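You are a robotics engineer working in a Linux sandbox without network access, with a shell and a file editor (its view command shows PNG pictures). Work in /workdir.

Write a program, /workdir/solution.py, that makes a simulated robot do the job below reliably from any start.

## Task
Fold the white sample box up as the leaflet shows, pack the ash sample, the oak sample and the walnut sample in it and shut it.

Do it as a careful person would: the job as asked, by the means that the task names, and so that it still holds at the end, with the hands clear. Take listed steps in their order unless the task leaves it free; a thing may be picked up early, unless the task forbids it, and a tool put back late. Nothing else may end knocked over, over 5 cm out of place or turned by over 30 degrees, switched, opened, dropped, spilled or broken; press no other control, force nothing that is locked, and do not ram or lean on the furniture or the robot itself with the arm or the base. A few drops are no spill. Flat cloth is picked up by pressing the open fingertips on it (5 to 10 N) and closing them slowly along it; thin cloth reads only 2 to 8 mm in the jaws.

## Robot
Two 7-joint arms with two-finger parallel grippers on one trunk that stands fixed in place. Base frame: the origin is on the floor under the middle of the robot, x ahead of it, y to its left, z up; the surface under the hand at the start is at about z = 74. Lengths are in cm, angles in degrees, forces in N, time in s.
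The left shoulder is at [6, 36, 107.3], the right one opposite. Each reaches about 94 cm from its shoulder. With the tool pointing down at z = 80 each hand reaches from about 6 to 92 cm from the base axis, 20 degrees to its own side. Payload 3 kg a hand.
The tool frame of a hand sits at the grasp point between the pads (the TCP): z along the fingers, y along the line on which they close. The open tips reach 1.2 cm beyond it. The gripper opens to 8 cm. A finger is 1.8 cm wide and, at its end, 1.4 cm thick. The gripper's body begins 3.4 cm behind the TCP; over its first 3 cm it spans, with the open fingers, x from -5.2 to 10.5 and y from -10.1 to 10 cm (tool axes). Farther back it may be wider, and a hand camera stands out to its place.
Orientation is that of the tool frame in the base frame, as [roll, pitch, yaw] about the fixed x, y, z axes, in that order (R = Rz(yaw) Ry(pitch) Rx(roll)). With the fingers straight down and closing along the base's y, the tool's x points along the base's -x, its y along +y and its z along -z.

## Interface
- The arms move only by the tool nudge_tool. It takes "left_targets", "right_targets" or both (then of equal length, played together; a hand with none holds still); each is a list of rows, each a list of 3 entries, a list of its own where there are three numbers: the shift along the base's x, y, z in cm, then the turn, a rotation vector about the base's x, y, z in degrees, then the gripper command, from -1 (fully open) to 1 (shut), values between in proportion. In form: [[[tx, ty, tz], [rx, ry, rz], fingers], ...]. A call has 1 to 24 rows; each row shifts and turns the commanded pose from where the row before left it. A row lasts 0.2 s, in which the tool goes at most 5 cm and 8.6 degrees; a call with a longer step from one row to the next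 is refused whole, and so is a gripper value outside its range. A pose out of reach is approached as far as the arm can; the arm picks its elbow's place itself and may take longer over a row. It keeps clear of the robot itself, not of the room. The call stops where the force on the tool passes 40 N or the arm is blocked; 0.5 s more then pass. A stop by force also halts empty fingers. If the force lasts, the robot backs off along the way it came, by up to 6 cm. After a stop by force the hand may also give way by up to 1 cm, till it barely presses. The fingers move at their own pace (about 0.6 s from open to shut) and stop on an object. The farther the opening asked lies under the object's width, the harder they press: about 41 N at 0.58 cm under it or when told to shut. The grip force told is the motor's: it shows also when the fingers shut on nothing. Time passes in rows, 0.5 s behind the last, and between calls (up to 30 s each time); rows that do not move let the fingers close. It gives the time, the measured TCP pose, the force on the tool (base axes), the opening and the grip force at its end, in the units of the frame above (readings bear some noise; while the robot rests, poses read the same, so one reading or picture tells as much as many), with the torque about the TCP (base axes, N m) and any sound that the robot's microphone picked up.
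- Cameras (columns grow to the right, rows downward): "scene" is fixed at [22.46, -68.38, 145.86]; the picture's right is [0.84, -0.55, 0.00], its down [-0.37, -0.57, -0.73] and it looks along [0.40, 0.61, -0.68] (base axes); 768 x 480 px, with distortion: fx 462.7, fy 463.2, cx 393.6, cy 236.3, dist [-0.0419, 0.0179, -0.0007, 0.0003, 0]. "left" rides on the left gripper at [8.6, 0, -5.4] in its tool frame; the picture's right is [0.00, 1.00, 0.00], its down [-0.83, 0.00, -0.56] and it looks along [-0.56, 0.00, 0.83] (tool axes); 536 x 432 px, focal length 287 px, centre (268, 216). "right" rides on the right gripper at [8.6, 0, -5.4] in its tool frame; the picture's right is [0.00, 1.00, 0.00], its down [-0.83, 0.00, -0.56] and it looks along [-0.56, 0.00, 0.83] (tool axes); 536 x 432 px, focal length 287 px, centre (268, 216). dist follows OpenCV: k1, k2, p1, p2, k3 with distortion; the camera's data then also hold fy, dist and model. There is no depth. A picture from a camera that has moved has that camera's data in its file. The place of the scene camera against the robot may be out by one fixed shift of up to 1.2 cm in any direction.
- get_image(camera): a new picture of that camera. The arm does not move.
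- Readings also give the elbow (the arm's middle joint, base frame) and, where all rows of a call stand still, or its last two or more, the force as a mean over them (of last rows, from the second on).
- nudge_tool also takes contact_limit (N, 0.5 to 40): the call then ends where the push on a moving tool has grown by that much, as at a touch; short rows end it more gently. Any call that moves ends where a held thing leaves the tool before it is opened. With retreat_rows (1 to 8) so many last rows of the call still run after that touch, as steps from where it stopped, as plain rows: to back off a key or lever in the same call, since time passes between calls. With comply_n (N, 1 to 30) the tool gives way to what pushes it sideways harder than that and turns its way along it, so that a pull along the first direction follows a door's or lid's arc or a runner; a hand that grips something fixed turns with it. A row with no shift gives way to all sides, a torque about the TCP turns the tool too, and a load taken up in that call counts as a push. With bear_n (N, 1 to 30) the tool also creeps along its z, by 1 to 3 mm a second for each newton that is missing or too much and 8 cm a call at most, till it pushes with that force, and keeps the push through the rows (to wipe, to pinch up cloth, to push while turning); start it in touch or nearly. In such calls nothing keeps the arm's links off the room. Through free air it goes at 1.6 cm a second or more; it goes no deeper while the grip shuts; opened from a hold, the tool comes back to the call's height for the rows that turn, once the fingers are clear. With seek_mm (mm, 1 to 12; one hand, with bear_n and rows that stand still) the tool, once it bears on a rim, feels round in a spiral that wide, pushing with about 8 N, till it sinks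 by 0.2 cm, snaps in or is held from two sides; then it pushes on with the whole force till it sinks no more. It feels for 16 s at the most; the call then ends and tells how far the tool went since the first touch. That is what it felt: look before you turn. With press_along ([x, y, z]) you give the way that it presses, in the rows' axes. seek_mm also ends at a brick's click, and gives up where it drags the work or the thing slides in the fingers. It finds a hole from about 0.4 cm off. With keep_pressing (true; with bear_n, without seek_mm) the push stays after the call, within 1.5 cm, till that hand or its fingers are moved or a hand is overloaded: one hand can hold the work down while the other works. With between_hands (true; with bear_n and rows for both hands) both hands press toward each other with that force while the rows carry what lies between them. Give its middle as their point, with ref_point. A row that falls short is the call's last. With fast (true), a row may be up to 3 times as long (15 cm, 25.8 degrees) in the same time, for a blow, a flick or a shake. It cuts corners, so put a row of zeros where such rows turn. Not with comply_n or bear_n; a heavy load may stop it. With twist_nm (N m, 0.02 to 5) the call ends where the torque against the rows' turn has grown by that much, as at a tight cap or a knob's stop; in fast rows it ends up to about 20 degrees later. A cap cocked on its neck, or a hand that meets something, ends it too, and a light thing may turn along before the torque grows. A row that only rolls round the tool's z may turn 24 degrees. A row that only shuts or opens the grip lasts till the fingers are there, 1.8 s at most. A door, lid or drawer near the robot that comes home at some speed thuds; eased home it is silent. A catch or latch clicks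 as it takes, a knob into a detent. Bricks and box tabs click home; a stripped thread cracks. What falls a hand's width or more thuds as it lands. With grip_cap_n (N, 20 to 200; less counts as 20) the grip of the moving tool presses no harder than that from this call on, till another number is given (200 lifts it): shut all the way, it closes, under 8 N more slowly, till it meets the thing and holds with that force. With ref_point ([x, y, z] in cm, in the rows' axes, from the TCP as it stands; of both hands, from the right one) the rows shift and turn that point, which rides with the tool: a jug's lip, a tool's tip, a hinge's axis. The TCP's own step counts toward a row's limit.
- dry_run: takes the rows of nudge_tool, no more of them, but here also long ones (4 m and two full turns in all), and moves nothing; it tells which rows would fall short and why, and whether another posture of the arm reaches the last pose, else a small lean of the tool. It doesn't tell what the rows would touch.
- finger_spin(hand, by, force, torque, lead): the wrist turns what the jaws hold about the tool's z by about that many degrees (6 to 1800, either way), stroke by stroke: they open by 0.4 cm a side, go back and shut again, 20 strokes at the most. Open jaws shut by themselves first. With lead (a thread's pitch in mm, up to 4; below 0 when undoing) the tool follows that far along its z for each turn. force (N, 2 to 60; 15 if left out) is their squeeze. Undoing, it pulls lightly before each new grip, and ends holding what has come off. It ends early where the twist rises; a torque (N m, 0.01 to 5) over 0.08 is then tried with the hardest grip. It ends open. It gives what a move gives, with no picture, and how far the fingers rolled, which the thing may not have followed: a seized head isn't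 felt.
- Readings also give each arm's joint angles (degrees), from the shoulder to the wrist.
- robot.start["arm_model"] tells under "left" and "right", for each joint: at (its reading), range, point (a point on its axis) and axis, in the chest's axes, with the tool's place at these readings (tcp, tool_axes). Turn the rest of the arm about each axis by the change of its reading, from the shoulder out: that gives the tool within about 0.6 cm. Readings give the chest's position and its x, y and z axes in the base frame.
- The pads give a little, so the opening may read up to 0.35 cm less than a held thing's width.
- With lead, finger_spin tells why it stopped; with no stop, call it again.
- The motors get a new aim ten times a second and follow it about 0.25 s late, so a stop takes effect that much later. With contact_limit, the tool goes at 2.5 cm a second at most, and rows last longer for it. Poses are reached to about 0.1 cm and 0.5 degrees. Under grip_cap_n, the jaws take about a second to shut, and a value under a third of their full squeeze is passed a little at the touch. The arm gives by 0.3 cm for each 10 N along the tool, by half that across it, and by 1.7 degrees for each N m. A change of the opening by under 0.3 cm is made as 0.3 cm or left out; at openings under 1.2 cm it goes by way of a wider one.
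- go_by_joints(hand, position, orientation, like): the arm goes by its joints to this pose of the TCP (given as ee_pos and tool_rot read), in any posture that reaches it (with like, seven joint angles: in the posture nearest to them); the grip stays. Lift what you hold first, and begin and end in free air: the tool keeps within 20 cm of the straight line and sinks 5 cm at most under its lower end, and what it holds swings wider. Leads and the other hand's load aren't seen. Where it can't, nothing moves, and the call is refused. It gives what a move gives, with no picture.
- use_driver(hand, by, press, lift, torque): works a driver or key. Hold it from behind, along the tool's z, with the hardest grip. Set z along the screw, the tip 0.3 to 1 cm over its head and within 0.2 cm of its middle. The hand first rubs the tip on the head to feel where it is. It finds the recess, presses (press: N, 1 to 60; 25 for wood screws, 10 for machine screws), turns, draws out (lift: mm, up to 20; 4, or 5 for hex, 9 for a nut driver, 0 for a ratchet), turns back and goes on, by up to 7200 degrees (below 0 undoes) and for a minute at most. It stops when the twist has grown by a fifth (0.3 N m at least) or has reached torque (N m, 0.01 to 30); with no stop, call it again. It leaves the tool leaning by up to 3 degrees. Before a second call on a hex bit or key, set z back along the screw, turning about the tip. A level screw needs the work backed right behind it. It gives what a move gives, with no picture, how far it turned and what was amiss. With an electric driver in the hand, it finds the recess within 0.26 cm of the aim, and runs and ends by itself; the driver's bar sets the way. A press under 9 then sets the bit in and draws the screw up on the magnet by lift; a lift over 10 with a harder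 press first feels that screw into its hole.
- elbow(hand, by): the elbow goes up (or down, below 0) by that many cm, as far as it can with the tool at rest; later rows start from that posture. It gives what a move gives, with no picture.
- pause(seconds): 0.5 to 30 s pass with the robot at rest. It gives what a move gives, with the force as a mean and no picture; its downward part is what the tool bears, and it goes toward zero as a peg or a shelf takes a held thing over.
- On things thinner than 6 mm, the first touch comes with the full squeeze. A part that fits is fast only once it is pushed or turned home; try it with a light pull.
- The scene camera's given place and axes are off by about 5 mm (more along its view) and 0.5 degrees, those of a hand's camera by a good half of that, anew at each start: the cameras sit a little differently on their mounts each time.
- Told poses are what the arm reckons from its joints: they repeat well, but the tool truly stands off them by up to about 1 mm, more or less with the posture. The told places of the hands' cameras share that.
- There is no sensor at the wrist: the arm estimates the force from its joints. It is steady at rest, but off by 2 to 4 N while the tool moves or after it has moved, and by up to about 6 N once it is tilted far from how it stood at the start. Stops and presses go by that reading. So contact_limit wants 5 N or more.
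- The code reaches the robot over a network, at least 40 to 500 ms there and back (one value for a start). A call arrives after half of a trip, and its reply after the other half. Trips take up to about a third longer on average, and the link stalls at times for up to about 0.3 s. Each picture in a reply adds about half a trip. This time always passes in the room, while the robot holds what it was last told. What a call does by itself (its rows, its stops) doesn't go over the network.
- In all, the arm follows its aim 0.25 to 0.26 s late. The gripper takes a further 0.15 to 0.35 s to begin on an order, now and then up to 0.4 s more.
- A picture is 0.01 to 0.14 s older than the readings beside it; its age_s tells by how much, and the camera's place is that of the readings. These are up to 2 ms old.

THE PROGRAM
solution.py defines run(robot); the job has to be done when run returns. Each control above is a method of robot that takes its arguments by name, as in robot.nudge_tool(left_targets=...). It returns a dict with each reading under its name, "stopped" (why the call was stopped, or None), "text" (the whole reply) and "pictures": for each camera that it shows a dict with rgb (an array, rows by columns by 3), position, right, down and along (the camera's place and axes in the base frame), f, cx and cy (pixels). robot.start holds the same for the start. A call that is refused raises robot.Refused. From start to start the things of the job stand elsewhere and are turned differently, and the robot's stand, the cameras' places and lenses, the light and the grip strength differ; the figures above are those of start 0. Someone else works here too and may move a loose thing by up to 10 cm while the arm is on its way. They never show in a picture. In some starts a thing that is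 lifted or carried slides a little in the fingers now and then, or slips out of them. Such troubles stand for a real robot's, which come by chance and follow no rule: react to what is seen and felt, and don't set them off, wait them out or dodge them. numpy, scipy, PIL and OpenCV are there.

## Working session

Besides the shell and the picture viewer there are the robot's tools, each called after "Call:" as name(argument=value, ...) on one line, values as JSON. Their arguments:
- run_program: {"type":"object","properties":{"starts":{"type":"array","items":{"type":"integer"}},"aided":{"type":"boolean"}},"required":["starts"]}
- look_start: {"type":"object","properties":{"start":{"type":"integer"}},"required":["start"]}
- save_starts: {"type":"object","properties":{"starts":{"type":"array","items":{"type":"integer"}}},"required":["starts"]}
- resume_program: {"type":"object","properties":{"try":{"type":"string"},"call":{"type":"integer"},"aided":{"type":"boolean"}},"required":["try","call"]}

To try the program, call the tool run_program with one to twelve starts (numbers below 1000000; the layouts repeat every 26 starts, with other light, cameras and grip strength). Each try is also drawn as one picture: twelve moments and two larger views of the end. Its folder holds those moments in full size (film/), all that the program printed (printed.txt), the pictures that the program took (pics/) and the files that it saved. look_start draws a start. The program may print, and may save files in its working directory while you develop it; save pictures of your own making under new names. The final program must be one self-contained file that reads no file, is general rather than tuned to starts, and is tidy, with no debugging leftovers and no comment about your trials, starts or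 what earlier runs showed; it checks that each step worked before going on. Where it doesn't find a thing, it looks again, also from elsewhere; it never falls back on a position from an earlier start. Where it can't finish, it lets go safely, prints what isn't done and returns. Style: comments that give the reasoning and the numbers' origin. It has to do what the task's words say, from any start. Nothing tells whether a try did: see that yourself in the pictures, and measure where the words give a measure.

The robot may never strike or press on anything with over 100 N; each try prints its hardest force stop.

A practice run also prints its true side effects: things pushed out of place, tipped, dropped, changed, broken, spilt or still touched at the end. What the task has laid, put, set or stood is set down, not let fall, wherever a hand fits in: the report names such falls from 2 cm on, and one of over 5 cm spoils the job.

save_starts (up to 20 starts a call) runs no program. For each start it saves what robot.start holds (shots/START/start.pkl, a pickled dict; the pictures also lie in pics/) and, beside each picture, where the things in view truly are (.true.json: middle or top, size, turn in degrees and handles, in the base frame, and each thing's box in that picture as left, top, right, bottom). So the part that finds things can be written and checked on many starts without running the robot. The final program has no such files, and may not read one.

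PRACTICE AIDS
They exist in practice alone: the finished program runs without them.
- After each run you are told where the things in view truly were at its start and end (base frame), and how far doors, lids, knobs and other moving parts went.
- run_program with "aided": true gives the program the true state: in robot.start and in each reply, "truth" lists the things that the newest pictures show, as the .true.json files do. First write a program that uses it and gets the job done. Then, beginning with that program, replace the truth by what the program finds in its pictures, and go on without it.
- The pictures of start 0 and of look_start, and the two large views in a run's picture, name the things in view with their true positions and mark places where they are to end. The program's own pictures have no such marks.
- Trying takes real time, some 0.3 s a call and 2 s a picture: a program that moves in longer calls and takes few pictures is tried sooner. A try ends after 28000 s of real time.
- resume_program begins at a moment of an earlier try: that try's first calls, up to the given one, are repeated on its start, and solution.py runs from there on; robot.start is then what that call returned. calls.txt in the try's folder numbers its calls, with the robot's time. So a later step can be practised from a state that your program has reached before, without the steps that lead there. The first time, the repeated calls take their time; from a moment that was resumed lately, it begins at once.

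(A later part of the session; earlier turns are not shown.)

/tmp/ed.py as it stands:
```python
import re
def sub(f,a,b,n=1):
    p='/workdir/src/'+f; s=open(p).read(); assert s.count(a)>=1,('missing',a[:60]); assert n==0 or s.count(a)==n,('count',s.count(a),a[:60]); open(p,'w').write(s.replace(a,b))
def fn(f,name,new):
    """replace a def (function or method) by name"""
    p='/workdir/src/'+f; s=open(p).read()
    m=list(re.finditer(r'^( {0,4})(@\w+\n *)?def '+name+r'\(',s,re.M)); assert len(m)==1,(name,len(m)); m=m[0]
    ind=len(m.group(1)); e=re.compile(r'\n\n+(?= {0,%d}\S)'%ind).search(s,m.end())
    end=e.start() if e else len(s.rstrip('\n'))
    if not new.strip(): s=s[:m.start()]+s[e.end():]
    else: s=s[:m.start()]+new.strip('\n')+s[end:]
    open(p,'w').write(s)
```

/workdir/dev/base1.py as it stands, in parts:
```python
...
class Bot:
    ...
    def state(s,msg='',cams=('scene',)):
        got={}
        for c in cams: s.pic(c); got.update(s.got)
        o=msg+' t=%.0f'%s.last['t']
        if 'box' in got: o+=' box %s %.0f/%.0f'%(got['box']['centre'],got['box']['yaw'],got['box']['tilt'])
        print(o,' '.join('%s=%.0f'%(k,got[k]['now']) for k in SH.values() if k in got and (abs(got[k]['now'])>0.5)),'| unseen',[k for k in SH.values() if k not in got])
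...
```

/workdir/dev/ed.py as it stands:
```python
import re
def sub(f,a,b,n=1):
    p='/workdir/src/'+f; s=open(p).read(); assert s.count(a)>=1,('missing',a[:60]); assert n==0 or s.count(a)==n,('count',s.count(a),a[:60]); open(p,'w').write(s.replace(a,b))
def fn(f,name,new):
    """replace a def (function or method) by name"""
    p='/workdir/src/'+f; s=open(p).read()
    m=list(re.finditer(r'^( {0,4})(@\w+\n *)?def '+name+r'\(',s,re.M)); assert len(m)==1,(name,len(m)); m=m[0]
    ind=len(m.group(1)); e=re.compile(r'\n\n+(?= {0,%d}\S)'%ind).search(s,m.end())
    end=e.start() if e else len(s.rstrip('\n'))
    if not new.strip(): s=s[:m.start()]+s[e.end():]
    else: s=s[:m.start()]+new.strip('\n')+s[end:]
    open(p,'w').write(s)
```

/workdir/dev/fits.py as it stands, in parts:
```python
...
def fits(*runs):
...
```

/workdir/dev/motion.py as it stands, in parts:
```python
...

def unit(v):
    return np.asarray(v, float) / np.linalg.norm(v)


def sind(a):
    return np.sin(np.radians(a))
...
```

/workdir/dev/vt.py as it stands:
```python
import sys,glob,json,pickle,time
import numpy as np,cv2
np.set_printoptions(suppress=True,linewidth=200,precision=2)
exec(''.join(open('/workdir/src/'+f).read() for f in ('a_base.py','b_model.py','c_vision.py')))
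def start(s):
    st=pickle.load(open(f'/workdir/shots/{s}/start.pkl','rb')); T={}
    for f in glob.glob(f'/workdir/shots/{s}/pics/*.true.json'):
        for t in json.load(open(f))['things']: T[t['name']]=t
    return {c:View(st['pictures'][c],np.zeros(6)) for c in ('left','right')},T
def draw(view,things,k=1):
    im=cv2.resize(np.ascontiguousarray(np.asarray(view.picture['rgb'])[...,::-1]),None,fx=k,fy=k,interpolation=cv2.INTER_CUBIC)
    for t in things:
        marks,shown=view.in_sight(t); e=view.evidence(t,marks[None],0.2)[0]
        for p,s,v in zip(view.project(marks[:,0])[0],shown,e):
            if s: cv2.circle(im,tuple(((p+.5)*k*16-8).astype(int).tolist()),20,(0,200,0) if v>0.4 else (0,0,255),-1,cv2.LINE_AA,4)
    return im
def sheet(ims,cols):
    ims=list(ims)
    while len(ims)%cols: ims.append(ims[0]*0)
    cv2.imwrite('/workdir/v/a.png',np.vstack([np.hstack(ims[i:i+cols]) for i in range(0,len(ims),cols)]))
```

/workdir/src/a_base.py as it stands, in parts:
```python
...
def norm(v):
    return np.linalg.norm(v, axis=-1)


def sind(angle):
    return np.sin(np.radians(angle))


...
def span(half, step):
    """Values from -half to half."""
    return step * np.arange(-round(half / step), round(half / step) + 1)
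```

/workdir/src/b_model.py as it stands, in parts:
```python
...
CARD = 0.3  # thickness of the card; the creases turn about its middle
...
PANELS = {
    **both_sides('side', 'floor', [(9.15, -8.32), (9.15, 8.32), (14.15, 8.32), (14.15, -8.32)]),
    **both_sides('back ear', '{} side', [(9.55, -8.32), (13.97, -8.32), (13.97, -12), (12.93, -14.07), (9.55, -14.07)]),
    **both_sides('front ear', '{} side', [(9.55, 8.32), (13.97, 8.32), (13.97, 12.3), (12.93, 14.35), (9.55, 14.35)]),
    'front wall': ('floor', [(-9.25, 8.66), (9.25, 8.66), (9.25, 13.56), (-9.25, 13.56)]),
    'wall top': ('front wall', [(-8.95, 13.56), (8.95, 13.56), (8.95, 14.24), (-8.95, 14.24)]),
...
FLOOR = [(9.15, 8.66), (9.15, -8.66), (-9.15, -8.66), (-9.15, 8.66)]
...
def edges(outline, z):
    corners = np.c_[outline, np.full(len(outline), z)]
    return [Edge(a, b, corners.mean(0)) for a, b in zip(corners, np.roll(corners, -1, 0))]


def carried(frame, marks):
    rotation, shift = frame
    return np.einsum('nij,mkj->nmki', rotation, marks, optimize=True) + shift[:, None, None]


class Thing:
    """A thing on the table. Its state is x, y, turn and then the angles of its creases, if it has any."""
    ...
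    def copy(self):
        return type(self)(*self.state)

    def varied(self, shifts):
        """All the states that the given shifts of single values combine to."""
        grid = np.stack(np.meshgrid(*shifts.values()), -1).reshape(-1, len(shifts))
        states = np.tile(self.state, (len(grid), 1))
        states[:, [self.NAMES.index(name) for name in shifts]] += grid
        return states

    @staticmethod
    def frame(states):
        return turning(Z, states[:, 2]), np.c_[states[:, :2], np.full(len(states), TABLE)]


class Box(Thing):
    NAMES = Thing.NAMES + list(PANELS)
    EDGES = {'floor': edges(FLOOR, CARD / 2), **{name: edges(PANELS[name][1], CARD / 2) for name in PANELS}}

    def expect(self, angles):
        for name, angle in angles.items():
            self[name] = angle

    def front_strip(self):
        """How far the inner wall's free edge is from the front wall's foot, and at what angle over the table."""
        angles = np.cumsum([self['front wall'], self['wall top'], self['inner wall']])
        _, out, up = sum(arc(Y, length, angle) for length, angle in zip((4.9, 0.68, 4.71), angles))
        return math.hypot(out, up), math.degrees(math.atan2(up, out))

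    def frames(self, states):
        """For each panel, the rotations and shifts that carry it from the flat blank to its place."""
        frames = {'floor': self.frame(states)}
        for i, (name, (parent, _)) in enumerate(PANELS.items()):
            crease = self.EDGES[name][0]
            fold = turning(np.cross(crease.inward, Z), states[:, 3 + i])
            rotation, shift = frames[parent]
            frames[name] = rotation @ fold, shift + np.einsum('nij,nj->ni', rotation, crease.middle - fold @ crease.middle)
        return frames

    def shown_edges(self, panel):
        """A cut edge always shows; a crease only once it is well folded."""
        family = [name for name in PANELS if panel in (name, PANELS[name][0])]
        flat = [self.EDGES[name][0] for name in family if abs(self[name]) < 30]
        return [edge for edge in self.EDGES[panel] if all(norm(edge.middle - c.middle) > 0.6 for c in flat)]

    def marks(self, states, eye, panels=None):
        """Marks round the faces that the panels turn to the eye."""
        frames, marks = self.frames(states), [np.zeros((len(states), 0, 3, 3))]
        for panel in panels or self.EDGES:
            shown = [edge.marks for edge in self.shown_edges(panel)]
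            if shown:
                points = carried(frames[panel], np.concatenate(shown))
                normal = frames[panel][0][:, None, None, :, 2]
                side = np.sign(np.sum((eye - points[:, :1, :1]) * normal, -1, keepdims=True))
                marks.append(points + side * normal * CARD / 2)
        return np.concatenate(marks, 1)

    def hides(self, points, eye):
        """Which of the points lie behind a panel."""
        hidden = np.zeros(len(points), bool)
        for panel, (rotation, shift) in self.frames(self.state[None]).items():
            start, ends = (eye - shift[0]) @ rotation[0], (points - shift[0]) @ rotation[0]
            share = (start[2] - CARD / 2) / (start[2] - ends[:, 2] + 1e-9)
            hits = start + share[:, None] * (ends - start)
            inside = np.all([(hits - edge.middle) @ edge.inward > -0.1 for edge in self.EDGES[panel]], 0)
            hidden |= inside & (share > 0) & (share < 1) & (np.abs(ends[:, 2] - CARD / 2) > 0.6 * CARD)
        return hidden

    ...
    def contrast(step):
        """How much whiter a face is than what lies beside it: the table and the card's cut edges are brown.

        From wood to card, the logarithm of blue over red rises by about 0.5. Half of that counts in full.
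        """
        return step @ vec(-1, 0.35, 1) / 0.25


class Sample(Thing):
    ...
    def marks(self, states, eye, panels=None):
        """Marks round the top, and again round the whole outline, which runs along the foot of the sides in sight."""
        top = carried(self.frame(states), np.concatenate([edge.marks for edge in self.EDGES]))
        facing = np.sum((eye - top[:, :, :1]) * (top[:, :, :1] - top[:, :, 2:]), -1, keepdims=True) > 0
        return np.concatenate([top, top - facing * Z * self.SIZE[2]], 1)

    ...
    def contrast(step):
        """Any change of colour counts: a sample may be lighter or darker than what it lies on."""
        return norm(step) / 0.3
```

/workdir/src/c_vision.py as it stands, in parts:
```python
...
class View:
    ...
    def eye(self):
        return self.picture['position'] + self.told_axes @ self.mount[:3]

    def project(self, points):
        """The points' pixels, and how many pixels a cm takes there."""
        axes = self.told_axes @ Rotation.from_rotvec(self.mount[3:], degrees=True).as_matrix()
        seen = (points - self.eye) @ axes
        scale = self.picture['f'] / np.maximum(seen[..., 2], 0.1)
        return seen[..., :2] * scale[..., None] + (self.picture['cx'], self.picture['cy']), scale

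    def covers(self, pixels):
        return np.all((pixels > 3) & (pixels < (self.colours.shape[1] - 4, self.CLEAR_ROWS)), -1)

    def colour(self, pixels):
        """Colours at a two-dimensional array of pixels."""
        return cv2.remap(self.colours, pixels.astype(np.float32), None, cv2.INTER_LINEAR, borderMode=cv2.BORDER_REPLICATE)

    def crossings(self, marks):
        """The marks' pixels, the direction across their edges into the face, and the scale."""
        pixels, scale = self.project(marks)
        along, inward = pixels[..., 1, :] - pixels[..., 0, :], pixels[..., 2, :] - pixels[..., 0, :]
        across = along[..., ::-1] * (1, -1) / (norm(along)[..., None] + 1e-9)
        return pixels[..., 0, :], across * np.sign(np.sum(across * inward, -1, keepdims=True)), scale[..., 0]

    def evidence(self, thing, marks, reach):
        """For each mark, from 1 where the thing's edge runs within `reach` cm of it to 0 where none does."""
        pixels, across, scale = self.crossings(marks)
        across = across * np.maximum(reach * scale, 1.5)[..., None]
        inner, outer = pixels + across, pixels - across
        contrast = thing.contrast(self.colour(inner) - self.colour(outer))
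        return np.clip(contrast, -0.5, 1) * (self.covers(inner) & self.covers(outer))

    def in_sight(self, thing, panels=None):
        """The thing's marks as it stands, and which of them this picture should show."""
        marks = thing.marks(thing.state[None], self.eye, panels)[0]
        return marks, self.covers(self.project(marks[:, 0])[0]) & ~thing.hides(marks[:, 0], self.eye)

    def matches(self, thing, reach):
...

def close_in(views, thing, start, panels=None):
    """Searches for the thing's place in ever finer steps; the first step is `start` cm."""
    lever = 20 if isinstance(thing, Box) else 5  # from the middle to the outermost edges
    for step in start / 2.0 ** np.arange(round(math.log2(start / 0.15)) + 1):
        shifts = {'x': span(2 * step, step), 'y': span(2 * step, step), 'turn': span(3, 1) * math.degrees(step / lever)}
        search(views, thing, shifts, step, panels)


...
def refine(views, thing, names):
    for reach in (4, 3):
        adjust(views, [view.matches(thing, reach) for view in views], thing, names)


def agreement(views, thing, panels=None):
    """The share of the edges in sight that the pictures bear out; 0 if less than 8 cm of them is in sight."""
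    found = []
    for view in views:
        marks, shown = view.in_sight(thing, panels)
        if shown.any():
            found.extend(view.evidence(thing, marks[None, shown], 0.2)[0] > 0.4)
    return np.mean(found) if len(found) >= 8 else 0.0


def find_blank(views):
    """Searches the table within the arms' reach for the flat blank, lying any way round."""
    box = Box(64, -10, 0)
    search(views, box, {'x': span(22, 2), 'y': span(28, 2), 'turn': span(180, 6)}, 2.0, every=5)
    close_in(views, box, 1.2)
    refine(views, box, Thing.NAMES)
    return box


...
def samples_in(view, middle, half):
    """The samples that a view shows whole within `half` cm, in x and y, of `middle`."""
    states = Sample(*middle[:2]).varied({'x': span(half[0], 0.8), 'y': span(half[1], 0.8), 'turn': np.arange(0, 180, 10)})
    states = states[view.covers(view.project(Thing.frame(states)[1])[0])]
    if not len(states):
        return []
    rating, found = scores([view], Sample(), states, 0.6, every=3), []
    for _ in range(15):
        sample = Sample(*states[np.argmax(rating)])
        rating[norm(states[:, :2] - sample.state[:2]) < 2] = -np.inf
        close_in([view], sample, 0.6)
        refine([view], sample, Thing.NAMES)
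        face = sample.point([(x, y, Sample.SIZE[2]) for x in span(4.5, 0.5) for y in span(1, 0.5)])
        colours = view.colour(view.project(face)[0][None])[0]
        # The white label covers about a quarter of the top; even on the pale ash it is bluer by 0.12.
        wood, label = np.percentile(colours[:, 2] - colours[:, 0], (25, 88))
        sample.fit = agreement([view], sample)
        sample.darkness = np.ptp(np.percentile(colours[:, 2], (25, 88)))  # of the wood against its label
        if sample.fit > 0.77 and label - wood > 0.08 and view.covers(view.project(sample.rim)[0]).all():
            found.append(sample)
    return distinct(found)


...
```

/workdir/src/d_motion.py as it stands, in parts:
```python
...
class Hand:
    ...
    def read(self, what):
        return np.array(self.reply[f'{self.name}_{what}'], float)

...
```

View /workdir/v/a.png

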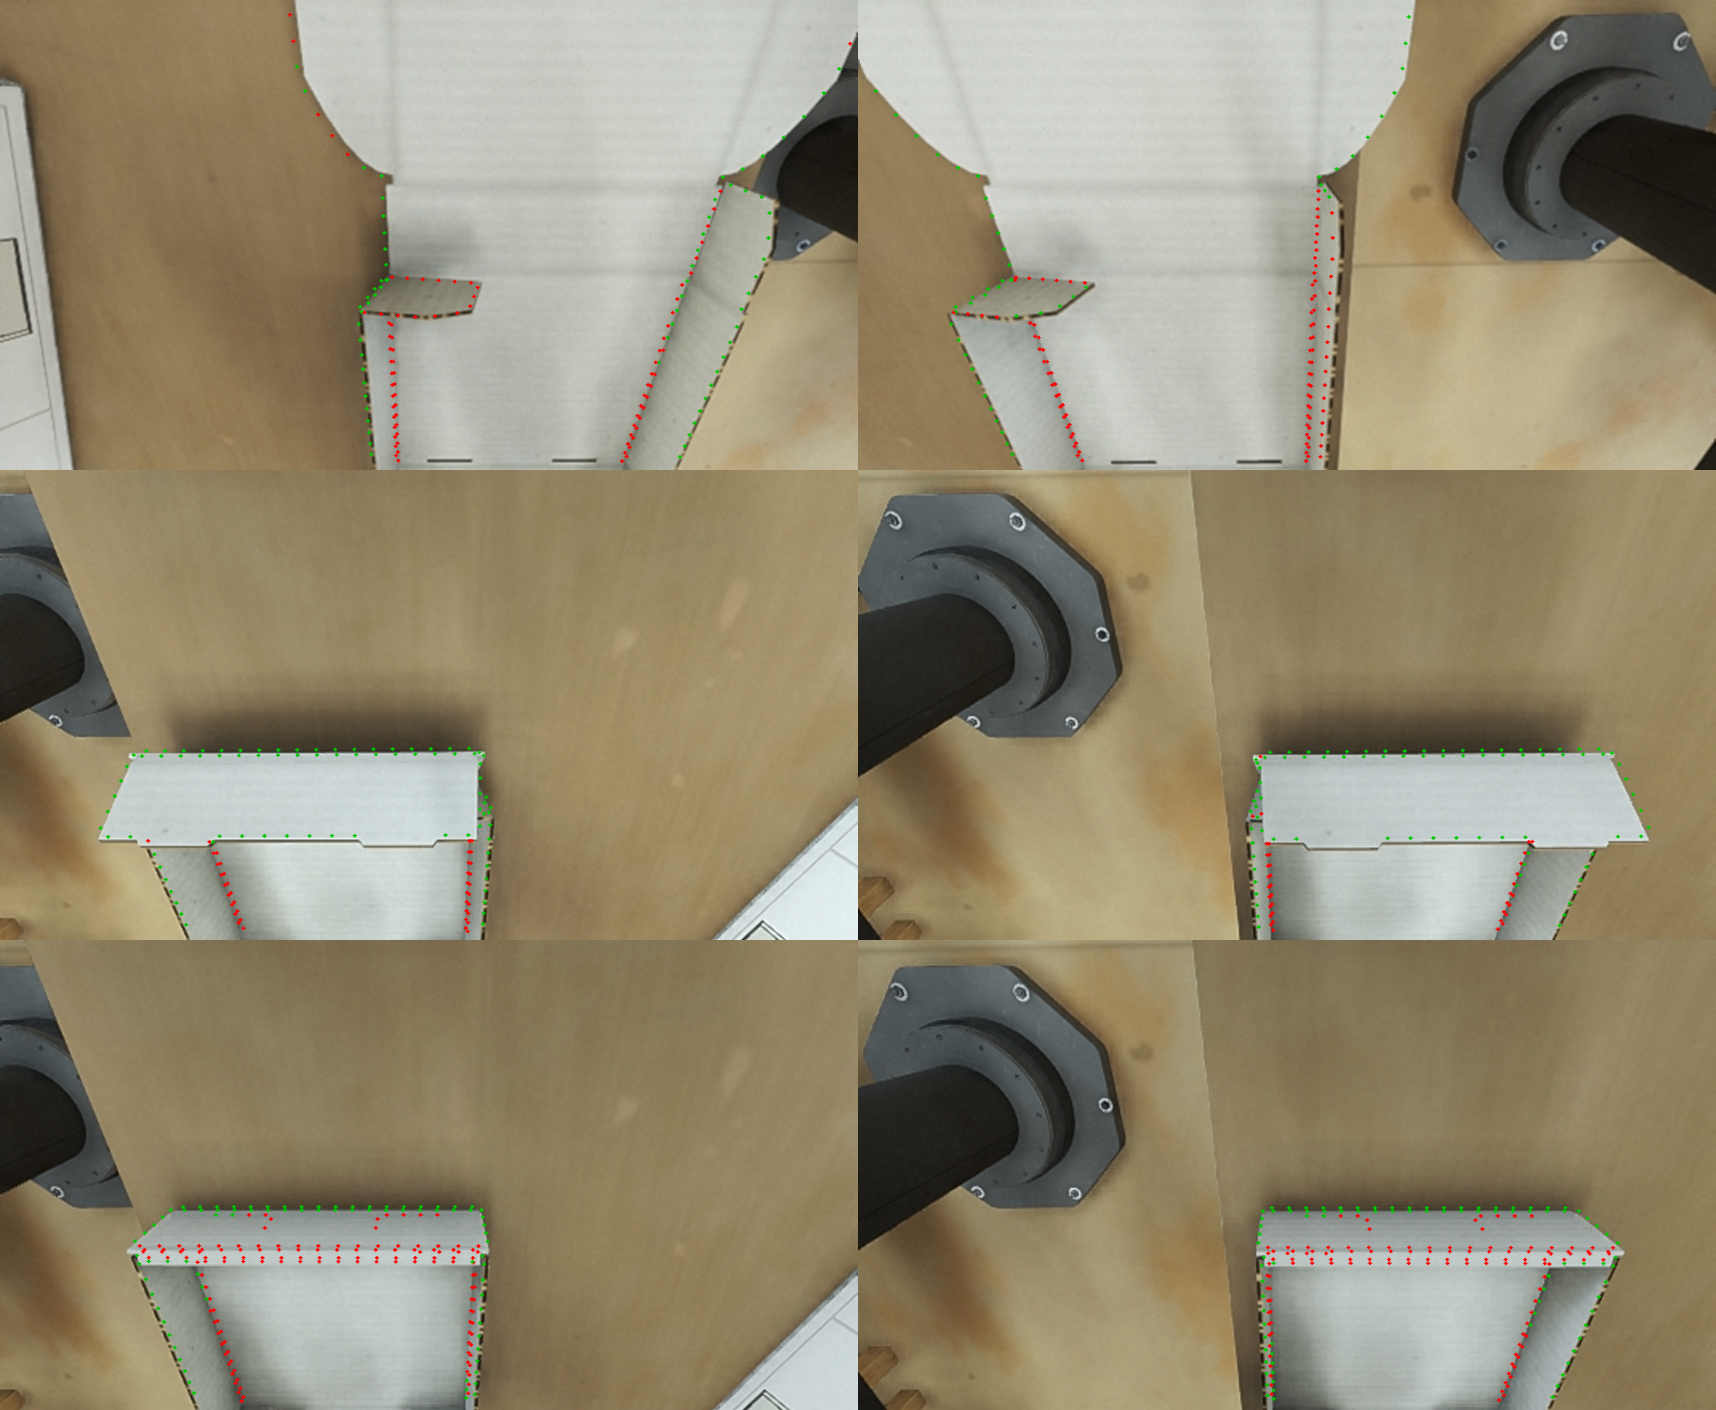

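```bash
cd /workdir; cp -r src src_v049; python3 - <<'E'
exec(open('/workdir/dev/ed.py').read())
f='b_model.py'
sub(f,'''def carried(frame, marks):''','''def folds(edges_of):
    """For each mark, the panel it's on and whether that is cut there rather than creased."""
    creases = np.array([edges_of[name][0].middle for name in PANELS])
    return map(np.array, zip(*[(panel, norm(creases - edge.middle).min() > 0.6 or 17 < abs(edge.middle[0]) + 9 < 17.6)
                               for panel, outline in edges_of.items() for edge in outline for _ in edge.marks]))


def carried(frame, marks):''')
s=open('/workdir/src/'+f).read()
a=s.index('def folds('); b=s.index('def carried(')
s=s[:a]+s[b:]
open('/workdir/src/'+f,'w').write(s)
sub(f,'''class Box(Thing):
    NAMES = Thing.NAMES + list(PANELS)
    EDGES = {'floor': edges(FLOOR, CARD / 2), **{name: edges(PANELS[name][1], CARD / 2) for name in PANELS}}
''','''EDGES = {'floor': edges(FLOOR, CARD / 2), **{name: edges(PANELS[name][1], CARD / 2) for name in PANELS}}


def is_cut(panel, edge):
    """Whether the card ends at this edge of a panel, rather than going on in a crease."""
    return all(norm(edge.middle - EDGES[name][0].middle) > 0.6 for name in PANELS if panel in (name, PANELS[name][0]))


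def with_riders(panels):
    """The panels and all that hang on them."""
    moving = list(panels)
    for name, (parent, _) in PANELS.items():
        if parent in moving:
            moving.append(name)
    return moving


class Box(Thing):
    NAMES = Thing.NAMES + list(PANELS)
    # All the marks on the flat blank, the panel that each is on, and whether it's on a cut edge
    MARKS, OWNER, CUT = map(np.array, zip(*[(mark, panel, is_cut(panel, edge))
                                            for panel in EDGES for edge in EDGES[panel] for mark in edge.marks]))
''')
sub(f,"crease = self.EDGES[name][0]","crease = EDGES[name][0]")
fn(f,'shown_edges','')
s=open('/workdir/src/'+f).read()
a=s.index('    def marks(self, states, eye, panels=None):\n        """Marks round the faces'); b=s.index('    @staticmethod\n    def contrast(step):\n        """How much whiter')
s=s[:a]+'''    def marks(self, states, eye, chosen=True):
        """The chosen marks, on the faces that their panels turn to the eye."""
        marks = []
        for panel, (rotation, shift) in self.frames(states).items():
            points = carried((rotation, shift), self.MARKS[chosen & (self.OWNER == panel)])
            normal = rotation[:, None, None, :, 2]
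            side = np.sign(np.sum((eye - points[:, :1, :1]) * normal, -1, keepdims=True))
            marks.append(points + side * normal * CARD / 2)
        return np.concatenate(marks, 1)

    def hides(self, points, eye):
        """Which of the points lie behind a panel."""
        hidden = np.zeros(len(points), bool)
        for panel, (rotation, shift) in self.frames(self.state[None]).items():
            start, ends = (eye - shift[0]) @ rotation[0], (points - shift[0]) @ rotation[0]
            share = (start[2] - CARD / 2) / (start[2] - ends[:, 2] + 1e-9)
            hits = start + share[:, None] * (ends - start)
            inside = np.all([(hits - edge.middle) @ edge.inward > -0.1 for edge in EDGES[panel]], 0)
            hidden |= inside & (share > 0) & (share < 1)
        return hidden

    def showing(self, eye):
        """Which marks can be made out. White on white can't: beside them must be the room, or the card's cut edge."""
        point, ahead, inside = self.marks(self.state[None], eye)[0].transpose(1, 0, 2)
        sight, inward = unit(point - eye), unit(inside - point)
        across = unit(np.cross(sight, ahead - point))
        beside = point - 1.5 * CARD * across * np.sign(np.sum(across * inward, 1, keepdims=True))
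        cut_shows = self.CUT & (np.sum(sight * inward, 1) > 0.35)  # then it looks at least 0.1 cm wide
        return ~self.hides(point, eye) & (cut_shows | ~self.hides(eye + 5 * (beside - eye), eye))

'''+s[b:]
s=s.replace('''    def marks(self, states, eye, panels=None):
        """Marks round the top,''','''    def marks(self, states, eye, chosen=slice(None)):
        """Marks round the top,''').replace("top - facing * Z * self.SIZE[2]], 1)","top - facing * Z * self.SIZE[2]], 1)[:, chosen]")
s=s.replace('''    def hides(self, points, eye):
        return np.zeros(len(points), bool)
''','''    def showing(self, eye):
        return np.ones(2 * sum(len(edge.marks) for edge in self.EDGES), bool)
''')
open('/workdir/src/'+f,'w').write(s)
sub('a_base.py','''def sind(angle):''','''def unit(v):
    return v / (norm(v)[..., None] + 1e-9)


def sind(angle):''')
f='c_vision.py'
fn(f,'in_sight','''
    def in_sight(self, thing):
        """The thing's marks as it stands, and which of them this picture should show."""
        marks = thing.marks(thing.state[None], self.eye)[0]
        return marks, self.covers(self.project(marks[:, 0])[0]) & thing.showing(self.eye)
''')
fn(f,'scores','''
def scores(views, thing, states, reach, chosen):
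    """How well each of the states agrees with the views, at the marks chosen for each view."""
    return np.concatenate([
        sum(view.evidence(thing, thing.marks(part, view.eye, mask), reach).sum(1) for view, mask in zip(views, chosen))
        for part in np.array_split(states, len(states) // 1000 + 1)])
''')
fn(f,'search','''
def search(views, thing, shifts, reach, usable=True, every=1):
    """Moves the thing by the best of the shifts. Of those that fit about equally well, the smallest wins."""
    states, chosen = thing.varied(shifts), [thing.showing(view.eye) & usable for view in views]
    chosen = [mask & (np.cumsum(mask) % every == 0) for mask in chosen]
    cost = norm((states - thing.state)[:, :2]) / reach / every
    thing.state = states[np.argmax(scores(views, thing, states, reach, chosen) - cost)]
''')
sub(f,"def close_in(views, thing, start, panels=None):","def close_in(views, thing, start, usable=True):")
sub(f,"search(views, thing, shifts, step, panels)","search(views, thing, shifts, step, usable)")
fn(f,'agreement','''
def findings(views, thing, among=True):
    """For each cm of edge that the views should show, whether they do."""
    found = []
    for view in views:
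        marks, shown = view.in_sight(thing)
        found.extend((view.evidence(thing, marks[None], 0.17)[0] > 0.4)[shown & among])
    return np.array(found)


def agreement(views, thing, among=True):
    """The share of the edges in sight that the pictures bear out; 0 if less than 8 cm of them is in sight."""
    found = findings(views, thing, among)
    return found.mean() if len(found) >= 8 else 0.0


def find_angles(views, box, ranges):
    """Sets the angles of one or two creases, each within its range.

    All combinations are rated by the cut edges that move with them. Those that do better than their neighbours
    are rated again by the whole box, with what they would hide.
    """
    grids = {name: np.arange(*limits, 1.0) - box[name] for name, limits in ranges.items()}
    states = box.varied(grids)
    if 'inner wall' in ranges:  # the wall's top is too narrow to be seen well, and it bends about as much
        states[:, box.NAMES.index('wall top')] = states[:, box.NAMES.index('inner wall')]
    moving = box.CUT & np.isin(box.OWNER, with_riders(ranges))
    rating = scores(views, box, states, 0.15, [moving] * len(views)).reshape([len(grid) for grid in grids.values()])
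    peaks = np.flatnonzero(rating == ndimage.maximum_filter(rating, 5))
    best = states[peaks[np.argsort(-rating.flat[peaks])[:40]]]
    box.state = max(best, key=lambda state: np.sum(findings(views, Box(*state)) - 0.5))
''')
sub('b_model.py',"np.stack(np.meshgrid(*shifts.values()), -1)","np.stack(np.meshgrid(*shifts.values(), indexing='ij'), -1)")
sub(f,"rating, found = scores([view], Sample(), states, 0.6, every=3), []","rating, found = scores([view], Sample(), states, 0.6, [slice(None, None, 3)]), []")
E
cat > /tmp/a.py <<'E'
exec(open('/workdir/dev/fits.py').read())
F=fits('044','046','047','049'); 
SH={'far side': 'FS', 'near side': 'NS', 'far back ear': 'FBE', 'near back ear': 'NBE', 'far front ear': 'FFE','near front ear': 'NFE', 'front wall': 'FW', 'wall top': 'WT', 'inner wall': 'IW', 'back wall': 'BW','lid': 'LID', 'far wing': 'FWG', 'near wing': 'NWG', 'flap': 'FL','floor':'F'}
for i,f in enumerate(F):
    if len(f['views'])<2 or 'true' not in f: continue
    b=f['true']; v=f['views']
    print(i,f['run'][:3],f['call'],'%.2f'%agreement(v,b),len(findings(v,b)),*['%s=%.0f:%.1f/%d'%(SH[p],b[p] if p!='floor' else 0,x.mean(),len(x)) for p in EDGES for x in [findings(v,b,b.OWNER==p)] if len(x)>3 and x.mean()<0.75])
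E
python3 /tmp/a.py
```

```text
6 044 183 0.97 150
7 044 208 0.95 136 FWG=0:0.6/13
8 044 240 0.95 125 FWG=0:0.6/14
9 044 252 0.99 123
10 044 266 0.92 119 FWG=0:0.4/13
11 044 280 0.88 114 NBE=-1:0.7/18 FWG=0:0.5/13
12 044 293 0.71 130 NS=83:0.7/23 FBE=86:0.6/23 NBE=-1:0.6/18 FWG=0:0.5/15 NWG=0:0.7/15
13 044 306 0.77 146 FBE=86:0.3/23 NBE=86:0.3/23
14 044 319 0.99 126
15 044 332 0.99 144
16 044 345 0.99 159
17 044 355 0.97 159
18 044 380 0.99 158
19 044 404 0.99 158
20 044 428 0.97 159
21 044 453 0.98 156
22 044 477 0.97 160
23 044 502 0.97 160
28 044 135 0.95 146 FWG=0:0.5/14
29 044 160 0.97 135
30 044 176 1.00 123
31 044 188 0.98 123
32 044 202 0.98 118
33 044 216 0.98 115
34 044 229 0.66 130 NS=83:0.5/23 FBE=87:0.6/23 NBE=-1:0.6/18 LID=0:0.5/4 FWG=-0:0.5/15
35 044 242 0.85 147 FBE=87:0.7/23 NBE=86:0.4/23
36 044 255 0.98 125
37 044 268 0.96 144
38 044 281 0.94 160
39 044 291 0.93 160
40 044 315 0.95 160
41 044 339 0.90 160 FFE=88:0.7/23
42 044 364 0.78 160 FFE=88:0.3/23 NFE=88:0.7/23 IW=0:0.7/42
43 044 389 0.94 160 FFE=88:0.7/23
44 044 414 0.86 160 FFE=88:0.5/23
45 044 438 0.94 160
46 046 291 0.78 160 FFE=88:0.5/23 NFE=88:0.5/23
47 046 313 0.75 173 F=0:0.0/14 FFE=88:0.4/23
48 046 363 0.76 157 IW=10:0.5/74
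49 046 371 0.83 164 IW=10:0.7/77
50 046 421 0.94 109
51 047 366 0.90 120 FS=88:0.7/39
52 049 338 1.00 104
53 049 345 0.98 151
54 049 356 0.87 153 BW=-0:0.3/20 LID=0:0.6/5
55 049 388 0.83 147 BW=-0:0.4/20
56 049 399 0.73 147 BW=-0:0.2/20
57 049 415 0.78 158 BW=-0:0.4/20 NWG=90:0.7/35
58 049 441 0.79 158 BW=-0:0.2/20 LID=0:0.7/19
59 049 452 0.79 245 FBE=86:0.4/20 NBE=85:0.3/20 FL=58:0.4/44
60 049 467 0.84 242 FBE=87:0.5/20 NBE=86:0.5/20
61 049 481 0.86 243 FBE=87:0.4/20 NBE=86:0.4/20
62 049 495 0.78 241 NS=89:0.7/20 FBE=87:0.4/20 NBE=86:0.4/20 FL=58:0.6/44
63 049 509 0.81 237 FBE=87:0.4/20 NBE=86:0.3/20 LID=-2:0.7/19
64 049 523 0.84 234 FBE=87:0.4/20 NBE=86:0.3/20
65 049 552 0.94 108
66 049 579 0.85 109 FW=89:0.7/54 WT=86:0.5/4
67 049 597 0.94 109
68 049 611 0.88 108
69 049 629 0.98 109
70 049 650 0.94 109
71 049 665 0.98 108
72 049 680 0.93 106
73 049 695 0.95 109
74 049 719 0.84 109 FW=89:0.7/54 WT=86:0.5/4
75 049 740 0.99 84
76 049 747 0.82 269 F=0:0.7/15 NBE=86:0.7/20 NFE=90:0.2/4 LID=33:0.2/14 NWG=90:0.7/31
77 049 767 1.00 84
```

```bash
cd /workdir; cat > /tmp/a.py <<'E'
exec(open('/workdir/dev/fits.py').read())
F=fits('044','046','047','049'); 
sheet([draw(F[13]['views'][0],[F[13]['true']],3)[300:870,350:1250],draw(F[13]['views'][1],[F[13]['true']],3)[300:870,350:1250],
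 draw(F[56]['views'][0],[F[56]['true']],3)[300:870,350:1250],draw(F[56]['views'][1],[F[56]['true']],3)[300:870,350:1250],
 draw(F[62]['views'][0],[F[62]['true']],3)[100:670,350:1250],draw(F[62]['views'][1],[F[62]['true']],3)[100:670,350:1250]],2)
E
python3 /tmp/a.py
```

```text
(no output)
```

View /workdir/v/a.png

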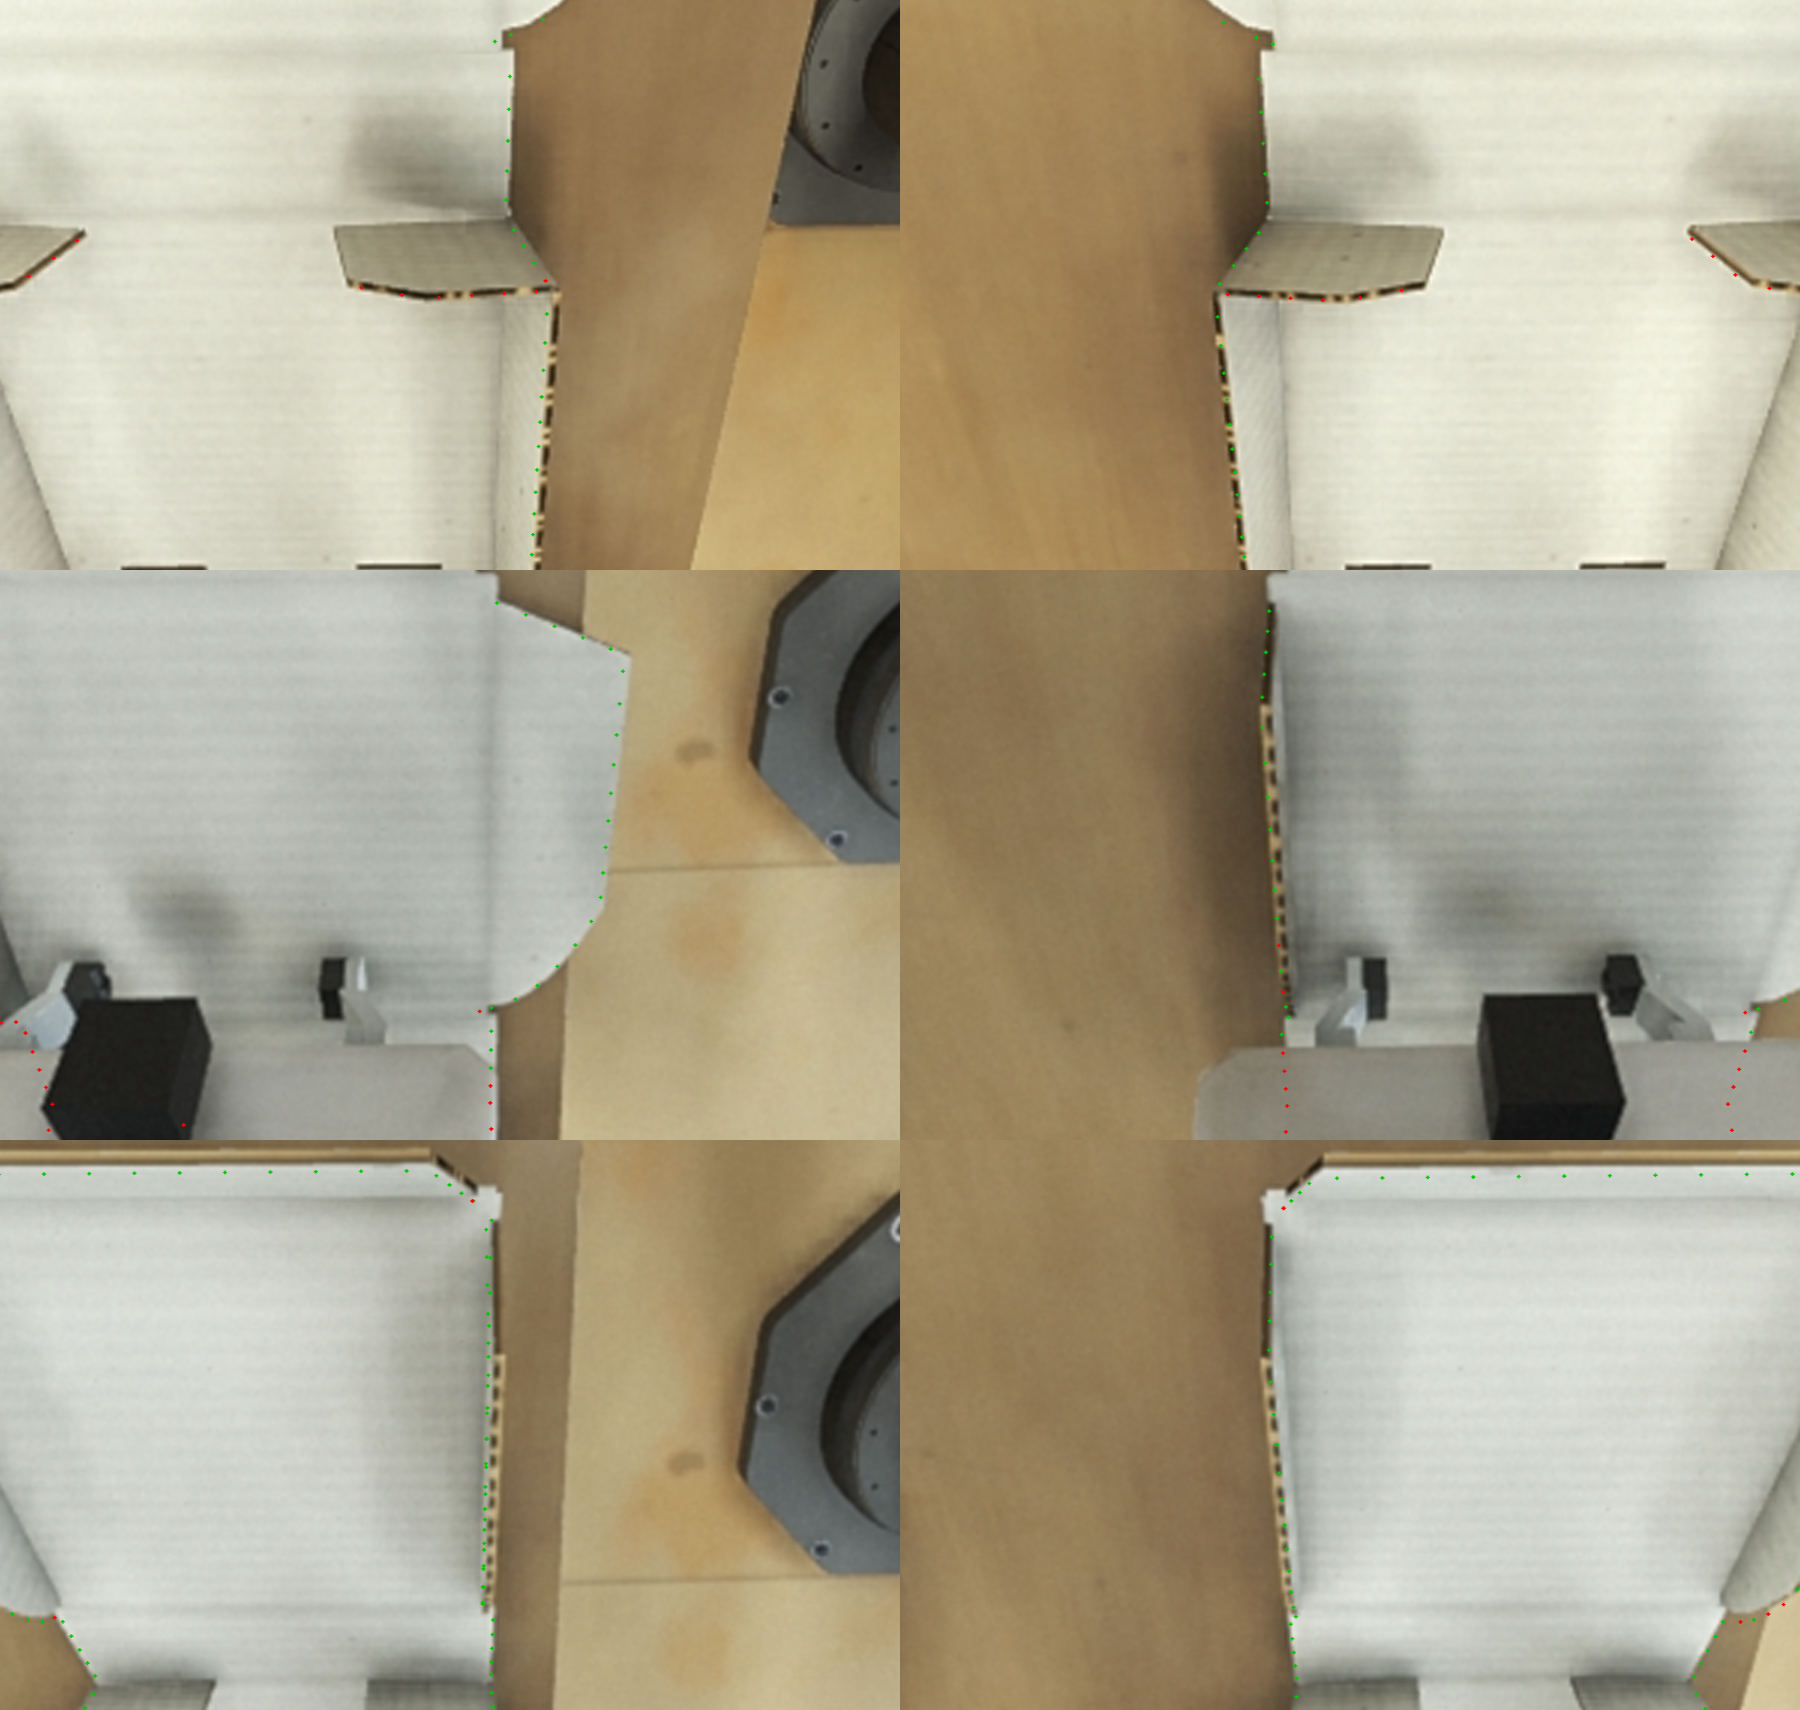

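```bash
cd /workdir; python3 - <<'E'
exec(open('/workdir/dev/ed.py').read())
f='c_vision.py'
fn(f,'evidence','''
    def evidence(self, thing, marks, reach):
        """For each mark, from 1 where the thing's edge runs within `reach` cm of it to 0 where none does.

        The mark itself is looked at too, as a thin cut edge may lie between the two spots beside it.
        """
        pixels, across, scale = self.crossings(marks)
        across = across * np.maximum(reach * scale, 1.5)[..., None]
        inner, outer = pixels + across, pixels - across
        face = self.colour(inner)
        contrast = np.maximum(thing.contrast(face - self.colour(outer)), thing.contrast(face - self.colour(pixels)))
        return np.clip(contrast, -0.5, 1) * (self.covers(inner) & self.covers(outer))
''')
sub(f,'''def find_blank(views):''','''def find_box(views, known, ranges):
    """The box as the views show it, if they do. It may have been moved, and the given creases bent."""
    still = ~np.isin(Box.OWNER, with_riders(ranges))
    for moved in (False, True):
        box = known.copy()
        if moved:
            search(views, box, {'x': span(15, 1.5), 'y': span(15, 1.5), 'turn': span(40, 4)}, 1.5, still, every=3)
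        close_in(views, box, 1.2 if moved else 0.6, still)
        if ranges:
            find_angles(views, box, ranges)
        # Other panels that stand up may have given way a little.
        loose = [name for name in PANELS if name not in ranges and name != 'wall top' and box[name] > 15
                 and 0 < agreement(views, box, Box.OWNER == name) < 0.7]
        for name in loose:
            find_angles(views, box, {name: (box[name] - 16, box[name] + 16)})
        refine(views, box, Thing.NAMES + list(ranges) + loose)
        if agreement(views, box) > 0.6 and all(agreement(views, box, Box.OWNER == name) > 0.5 for name in ranges):
            return box
    return None


def find_blank(views):''')
E
cat > dev/refit.py <<'E'
exec(open('/workdir/dev/fits.py').read())
SH={'far side': 'FS', 'near side': 'NS', 'far back ear': 'FBE', 'near back ear': 'NBE', 'far front ear': 'FFE','near front ear': 'NFE', 'front wall': 'FW', 'wall top': 'WT', 'inner wall': 'IW', 'back wall': 'BW','lid': 'LID', 'far wing': 'FWG', 'near wing': 'NWG', 'flap': 'FL','floor':'F'}
F=fits(*sys.argv[1].split(','))
for i,f in enumerate(F):
    if len(f['views'])<2 or 'true' not in f or (len(sys.argv)>2 and i not in eval(sys.argv[2])): continue
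    t=f['true']; v=f['views']; P=[p for p in f['panels'] if p!='wall top']; t0=time.time()
    b=find_box(v,Box(*f['before']),{p:(-10,110) for p in P})
    if b is None: print(i,f['run'][:3],f['call'],'FAIL',[SH[p] for p in P],'true ag %.2f'%agreement(v,t)); continue
    e=b.state[:3]-t.state[:3]; bad=[p for p in PANELS if abs(b[p]-t[p])>4]
    print(i,f['run'][:3],f['call'],'%.2f'%agreement(v,b),e.round(2),*['%s=%.0f/%.0f(%.1f)'%(SH[p],b[p],t[p],agreement(v,b,b.OWNER==p)) for p in P],*['~%s=%.0f/%.0f'%(SH[p],b[p],t[p]) for p in bad if p not in P],'%.1fs'%(time.time()-t0))
E
python3 dev/refit.py 044,046,047,049
```

```text
6 044 183 1.00 [-0.09 -0.08 -0.06] FS=2/0(1.0) 0.6s
7 044 208 0.99 [ 0.   -0.12 -0.25] FS=36/31(1.0) 0.5s
8 044 240 0.98 [-0.05 -0.08 -0.24] NS=24/27(1.0) 0.6s
9 044 252 1.00 [ 0.03 -0.14 -0.21] FS=36/31(1.0) 0.5s
10 044 266 1.00 [-0.09 -0.1  -0.24] FS=83/83(1.0) 0.7s
11 044 280 0.99 [-0.07 -0.1  -0.27] NS=82/83(1.0) 0.7s
12 044 293 0.97 [-0.09 -0.1  -0.4 ] FS=76/76(1.0) FBE=86/86(1.0) 1.8s
13 044 306 0.99 [-0.06 -0.19 -0.05] NS=77/77(1.0) NBE=85/86(1.0) 1.9s
14 044 319 1.00 [ 0.04 -0.14  0.04] FS=75/76(1.0) FFE=-1/-1(1.0) 1.8s
15 044 332 0.99 [ 0.04 -0.11  0.05] FS=77/77(1.0) FFE=88/88(1.0) 1.8s
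16 044 345 0.99 [ 0.08 -0.07  0.06] NS=77/77(1.0) NFE=86/86(1.0) 1.8s
17 044 355 0.78 [ 0.04 -0.16  0.13] FW=1/0(1.0) IW=0/0(1.0) ~NS=77/90 2.0s
18 044 380 0.98 [ 0.04 -0.06  0.1 ] FW=-0/0(1.0) IW=1/0(1.0) 1.9s
19 044 404 0.99 [ 0.04 -0.09  0.08] FW=-0/0(1.0) IW=1/0(1.0) 1.8s
20 044 428 0.99 [ 0.03 -0.1   0.06] FW=-1/0(1.0) IW=-0/0(1.0) 1.7s
21 044 453 0.99 [ 0.04 -0.11  0.04] FW=-0/0(1.0) IW=-1/0(1.0) 1.6s
22 044 477 0.99 [ 0.05 -0.11 -0.05] FW=0/0(1.0) IW=1/0(1.0) 1.8s
23 044 502 0.99 [-0.04 -0.11 -0.08] FW=0/0(1.0) IW=0/0(1.0) 1.8s
28 044 135 0.98 [-0.07 -0.09 -0.23] FS=2/0(1.0) 0.6s
29 044 160 1.00 [-0.13 -0.09 -0.  ] FS=35/32(1.0) 0.5s
30 044 176 1.00 [ 0.07 -0.11 -0.3 ] NS=28/30(1.0) 0.6s
31 044 188 1.00 [ 0.   -0.11 -0.15] FS=36/32(1.0) 0.5s
32 044 202 0.97 [-0.13 -0.14  0.16] FS=82/82(1.0) 0.8s
33 044 216 0.94 [-0.11 -0.14  0.06] NS=82/83(0.7) 0.7s
34 044 229 0.98 [-0.15 -0.05 -0.06] FS=76/75(1.0) FBE=86/87(1.0) 2.1s
35 044 242 FAIL ['NS', 'NBE'] true ag 0.90
36 044 255 1.00 [-0.09 -0.12 -0.18] FS=74/75(1.0) FFE=-1/-1(1.0) 1.7s
37 044 268 0.99 [-0.1  -0.17 -0.05] FS=76/77(1.0) FFE=88/89(1.0) 1.7s
38 044 281 0.99 [-0.05 -0.17  0.19] NS=76/77(1.0) NFE=88/88(1.0) 1.6s
39 044 291 0.77 [-0.02 -0.19  0.21] FW=1/0(1.0) IW=2/0(1.0) ~NS=77/90 ~WT=-5/-0 1.7s
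40 044 315 0.99 [-0.08 -0.17  0.16] FW=-0/0(1.0) IW=-1/0(1.0) 1.5s
41 044 339 1.00 [-0.08 -0.2   0.01] FW=0/0(1.0) IW=-1/0(1.0) 1.6s
42 044 364 0.99 [-0.04 -0.22 -0.17] FW=0/0(1.0) IW=-0/0(1.0) 1.5s
43 044 389 0.99 [-0.14 -0.15 -0.17] FW=1/0(1.0) IW=1/0(1.0) 1.7s
44 044 414 0.99 [-0.13 -0.19 -0.  ] FW=0/0(1.0) IW=1/0(1.0) 1.8s
45 044 438 0.99 [-0.13 -0.13  0.  ] FW=0/0(1.0) IW=0/0(1.0) 1.6s
46 046 291 0.99 [-0.03 -0.21  0.22] FW=1/0(1.0) IW=-3/1(1.0) 1.9s
47 046 313 0.95 [-0.15 -0.21  0.  ] FW=47/44(1.0) IW=-3/1(0.9) 1.8s
48 046 363 FAIL ['FW', 'IW'] true ag 0.76
49 046 371 FAIL ['FW', 'IW'] true ag 0.83
50 046 421 FAIL ['FW', 'IW'] true ag 0.95
51 047 366 FAIL ['FW', 'IW'] true ag 0.91
52 049 338 FAIL ['FW', 'IW'] true ag 1.00
53 049 345 0.97 [-0.05 -0.03 -0.07] 0.5s
54 049 356 0.88 [-0.11 -0.05 -0.07] FWG=4/0(1.0) 0.6s
55 049 388 0.88 [-0.09 -0.11 -0.07] FWG=92/90(1.0) 0.7s
56 049 399 0.88 [-0.21 -0.08 -0.06] NWG=-3/0(1.0) 0.7s
57 049 415 0.85 [-0.05 -0.13 -0.26] NWG=90/90(0.9) 0.7s
58 049 441 0.85 [-0.17 -0.12  0.18] FL=60/58(1.0) 0.8s
59 049 452 0.92 [-0.05 -0.33 -0.04] BW=2/-0(1.0) LID=-2/0(1.0) 2.5s
60 049 467 0.94 [ 0.03 -0.24  0.1 ] BW=20/17(1.0) LID=-6/-3(1.0) 2.3s
61 049 481 0.94 [ 0.04 -0.27 -0.05] BW=22/19(1.0) LID=-4/-2(1.0) 2.4s
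62 049 495 0.93 [ 0.03 -0.3  -0.2 ] BW=23/21(1.0) LID=-4/-2(1.0) 2.6s
63 049 509 0.88 [ 0.01 -0.35 -0.24] BW=22/22(1.0) LID=-2/-2(1.0) 3.0s
64 049 523 0.89 [-0.01 -0.37 -0.14] BW=22/22(0.9) LID=-1/-2(1.0) 2.7s
65 049 552 0.97 [-0.08 -0.19  0.09] 0.5s
66 049 579 0.97 [-0.1  -0.2   0.12] 0.5s
67 049 597 0.99 [-0.07 -0.19  0.12] 0.5s
68 049 611 0.99 [-0.11 -0.22  0.02] 0.5s
69 049 629 0.99 [-0.07 -0.19  0.11] 0.6s
70 049 650 0.98 [-0.1  -0.19  0.14] 0.5s
71 049 665 0.98 [-0.09 -0.19  0.14] 0.5s
72 049 680 0.98 [-0.07 -0.19  0.09] 0.6s
73 049 695 0.98 [-0.12 -0.17  0.11] 0.5s
74 049 719 0.98 [-0.09 -0.22  0.06] 0.5s
75 049 740 FAIL ['LID'] true ag 0.99
76 049 747 FAIL ['BW', 'LID'] true ag 0.84
77 049 767 FAIL ['LID'] true ag 1.00
```

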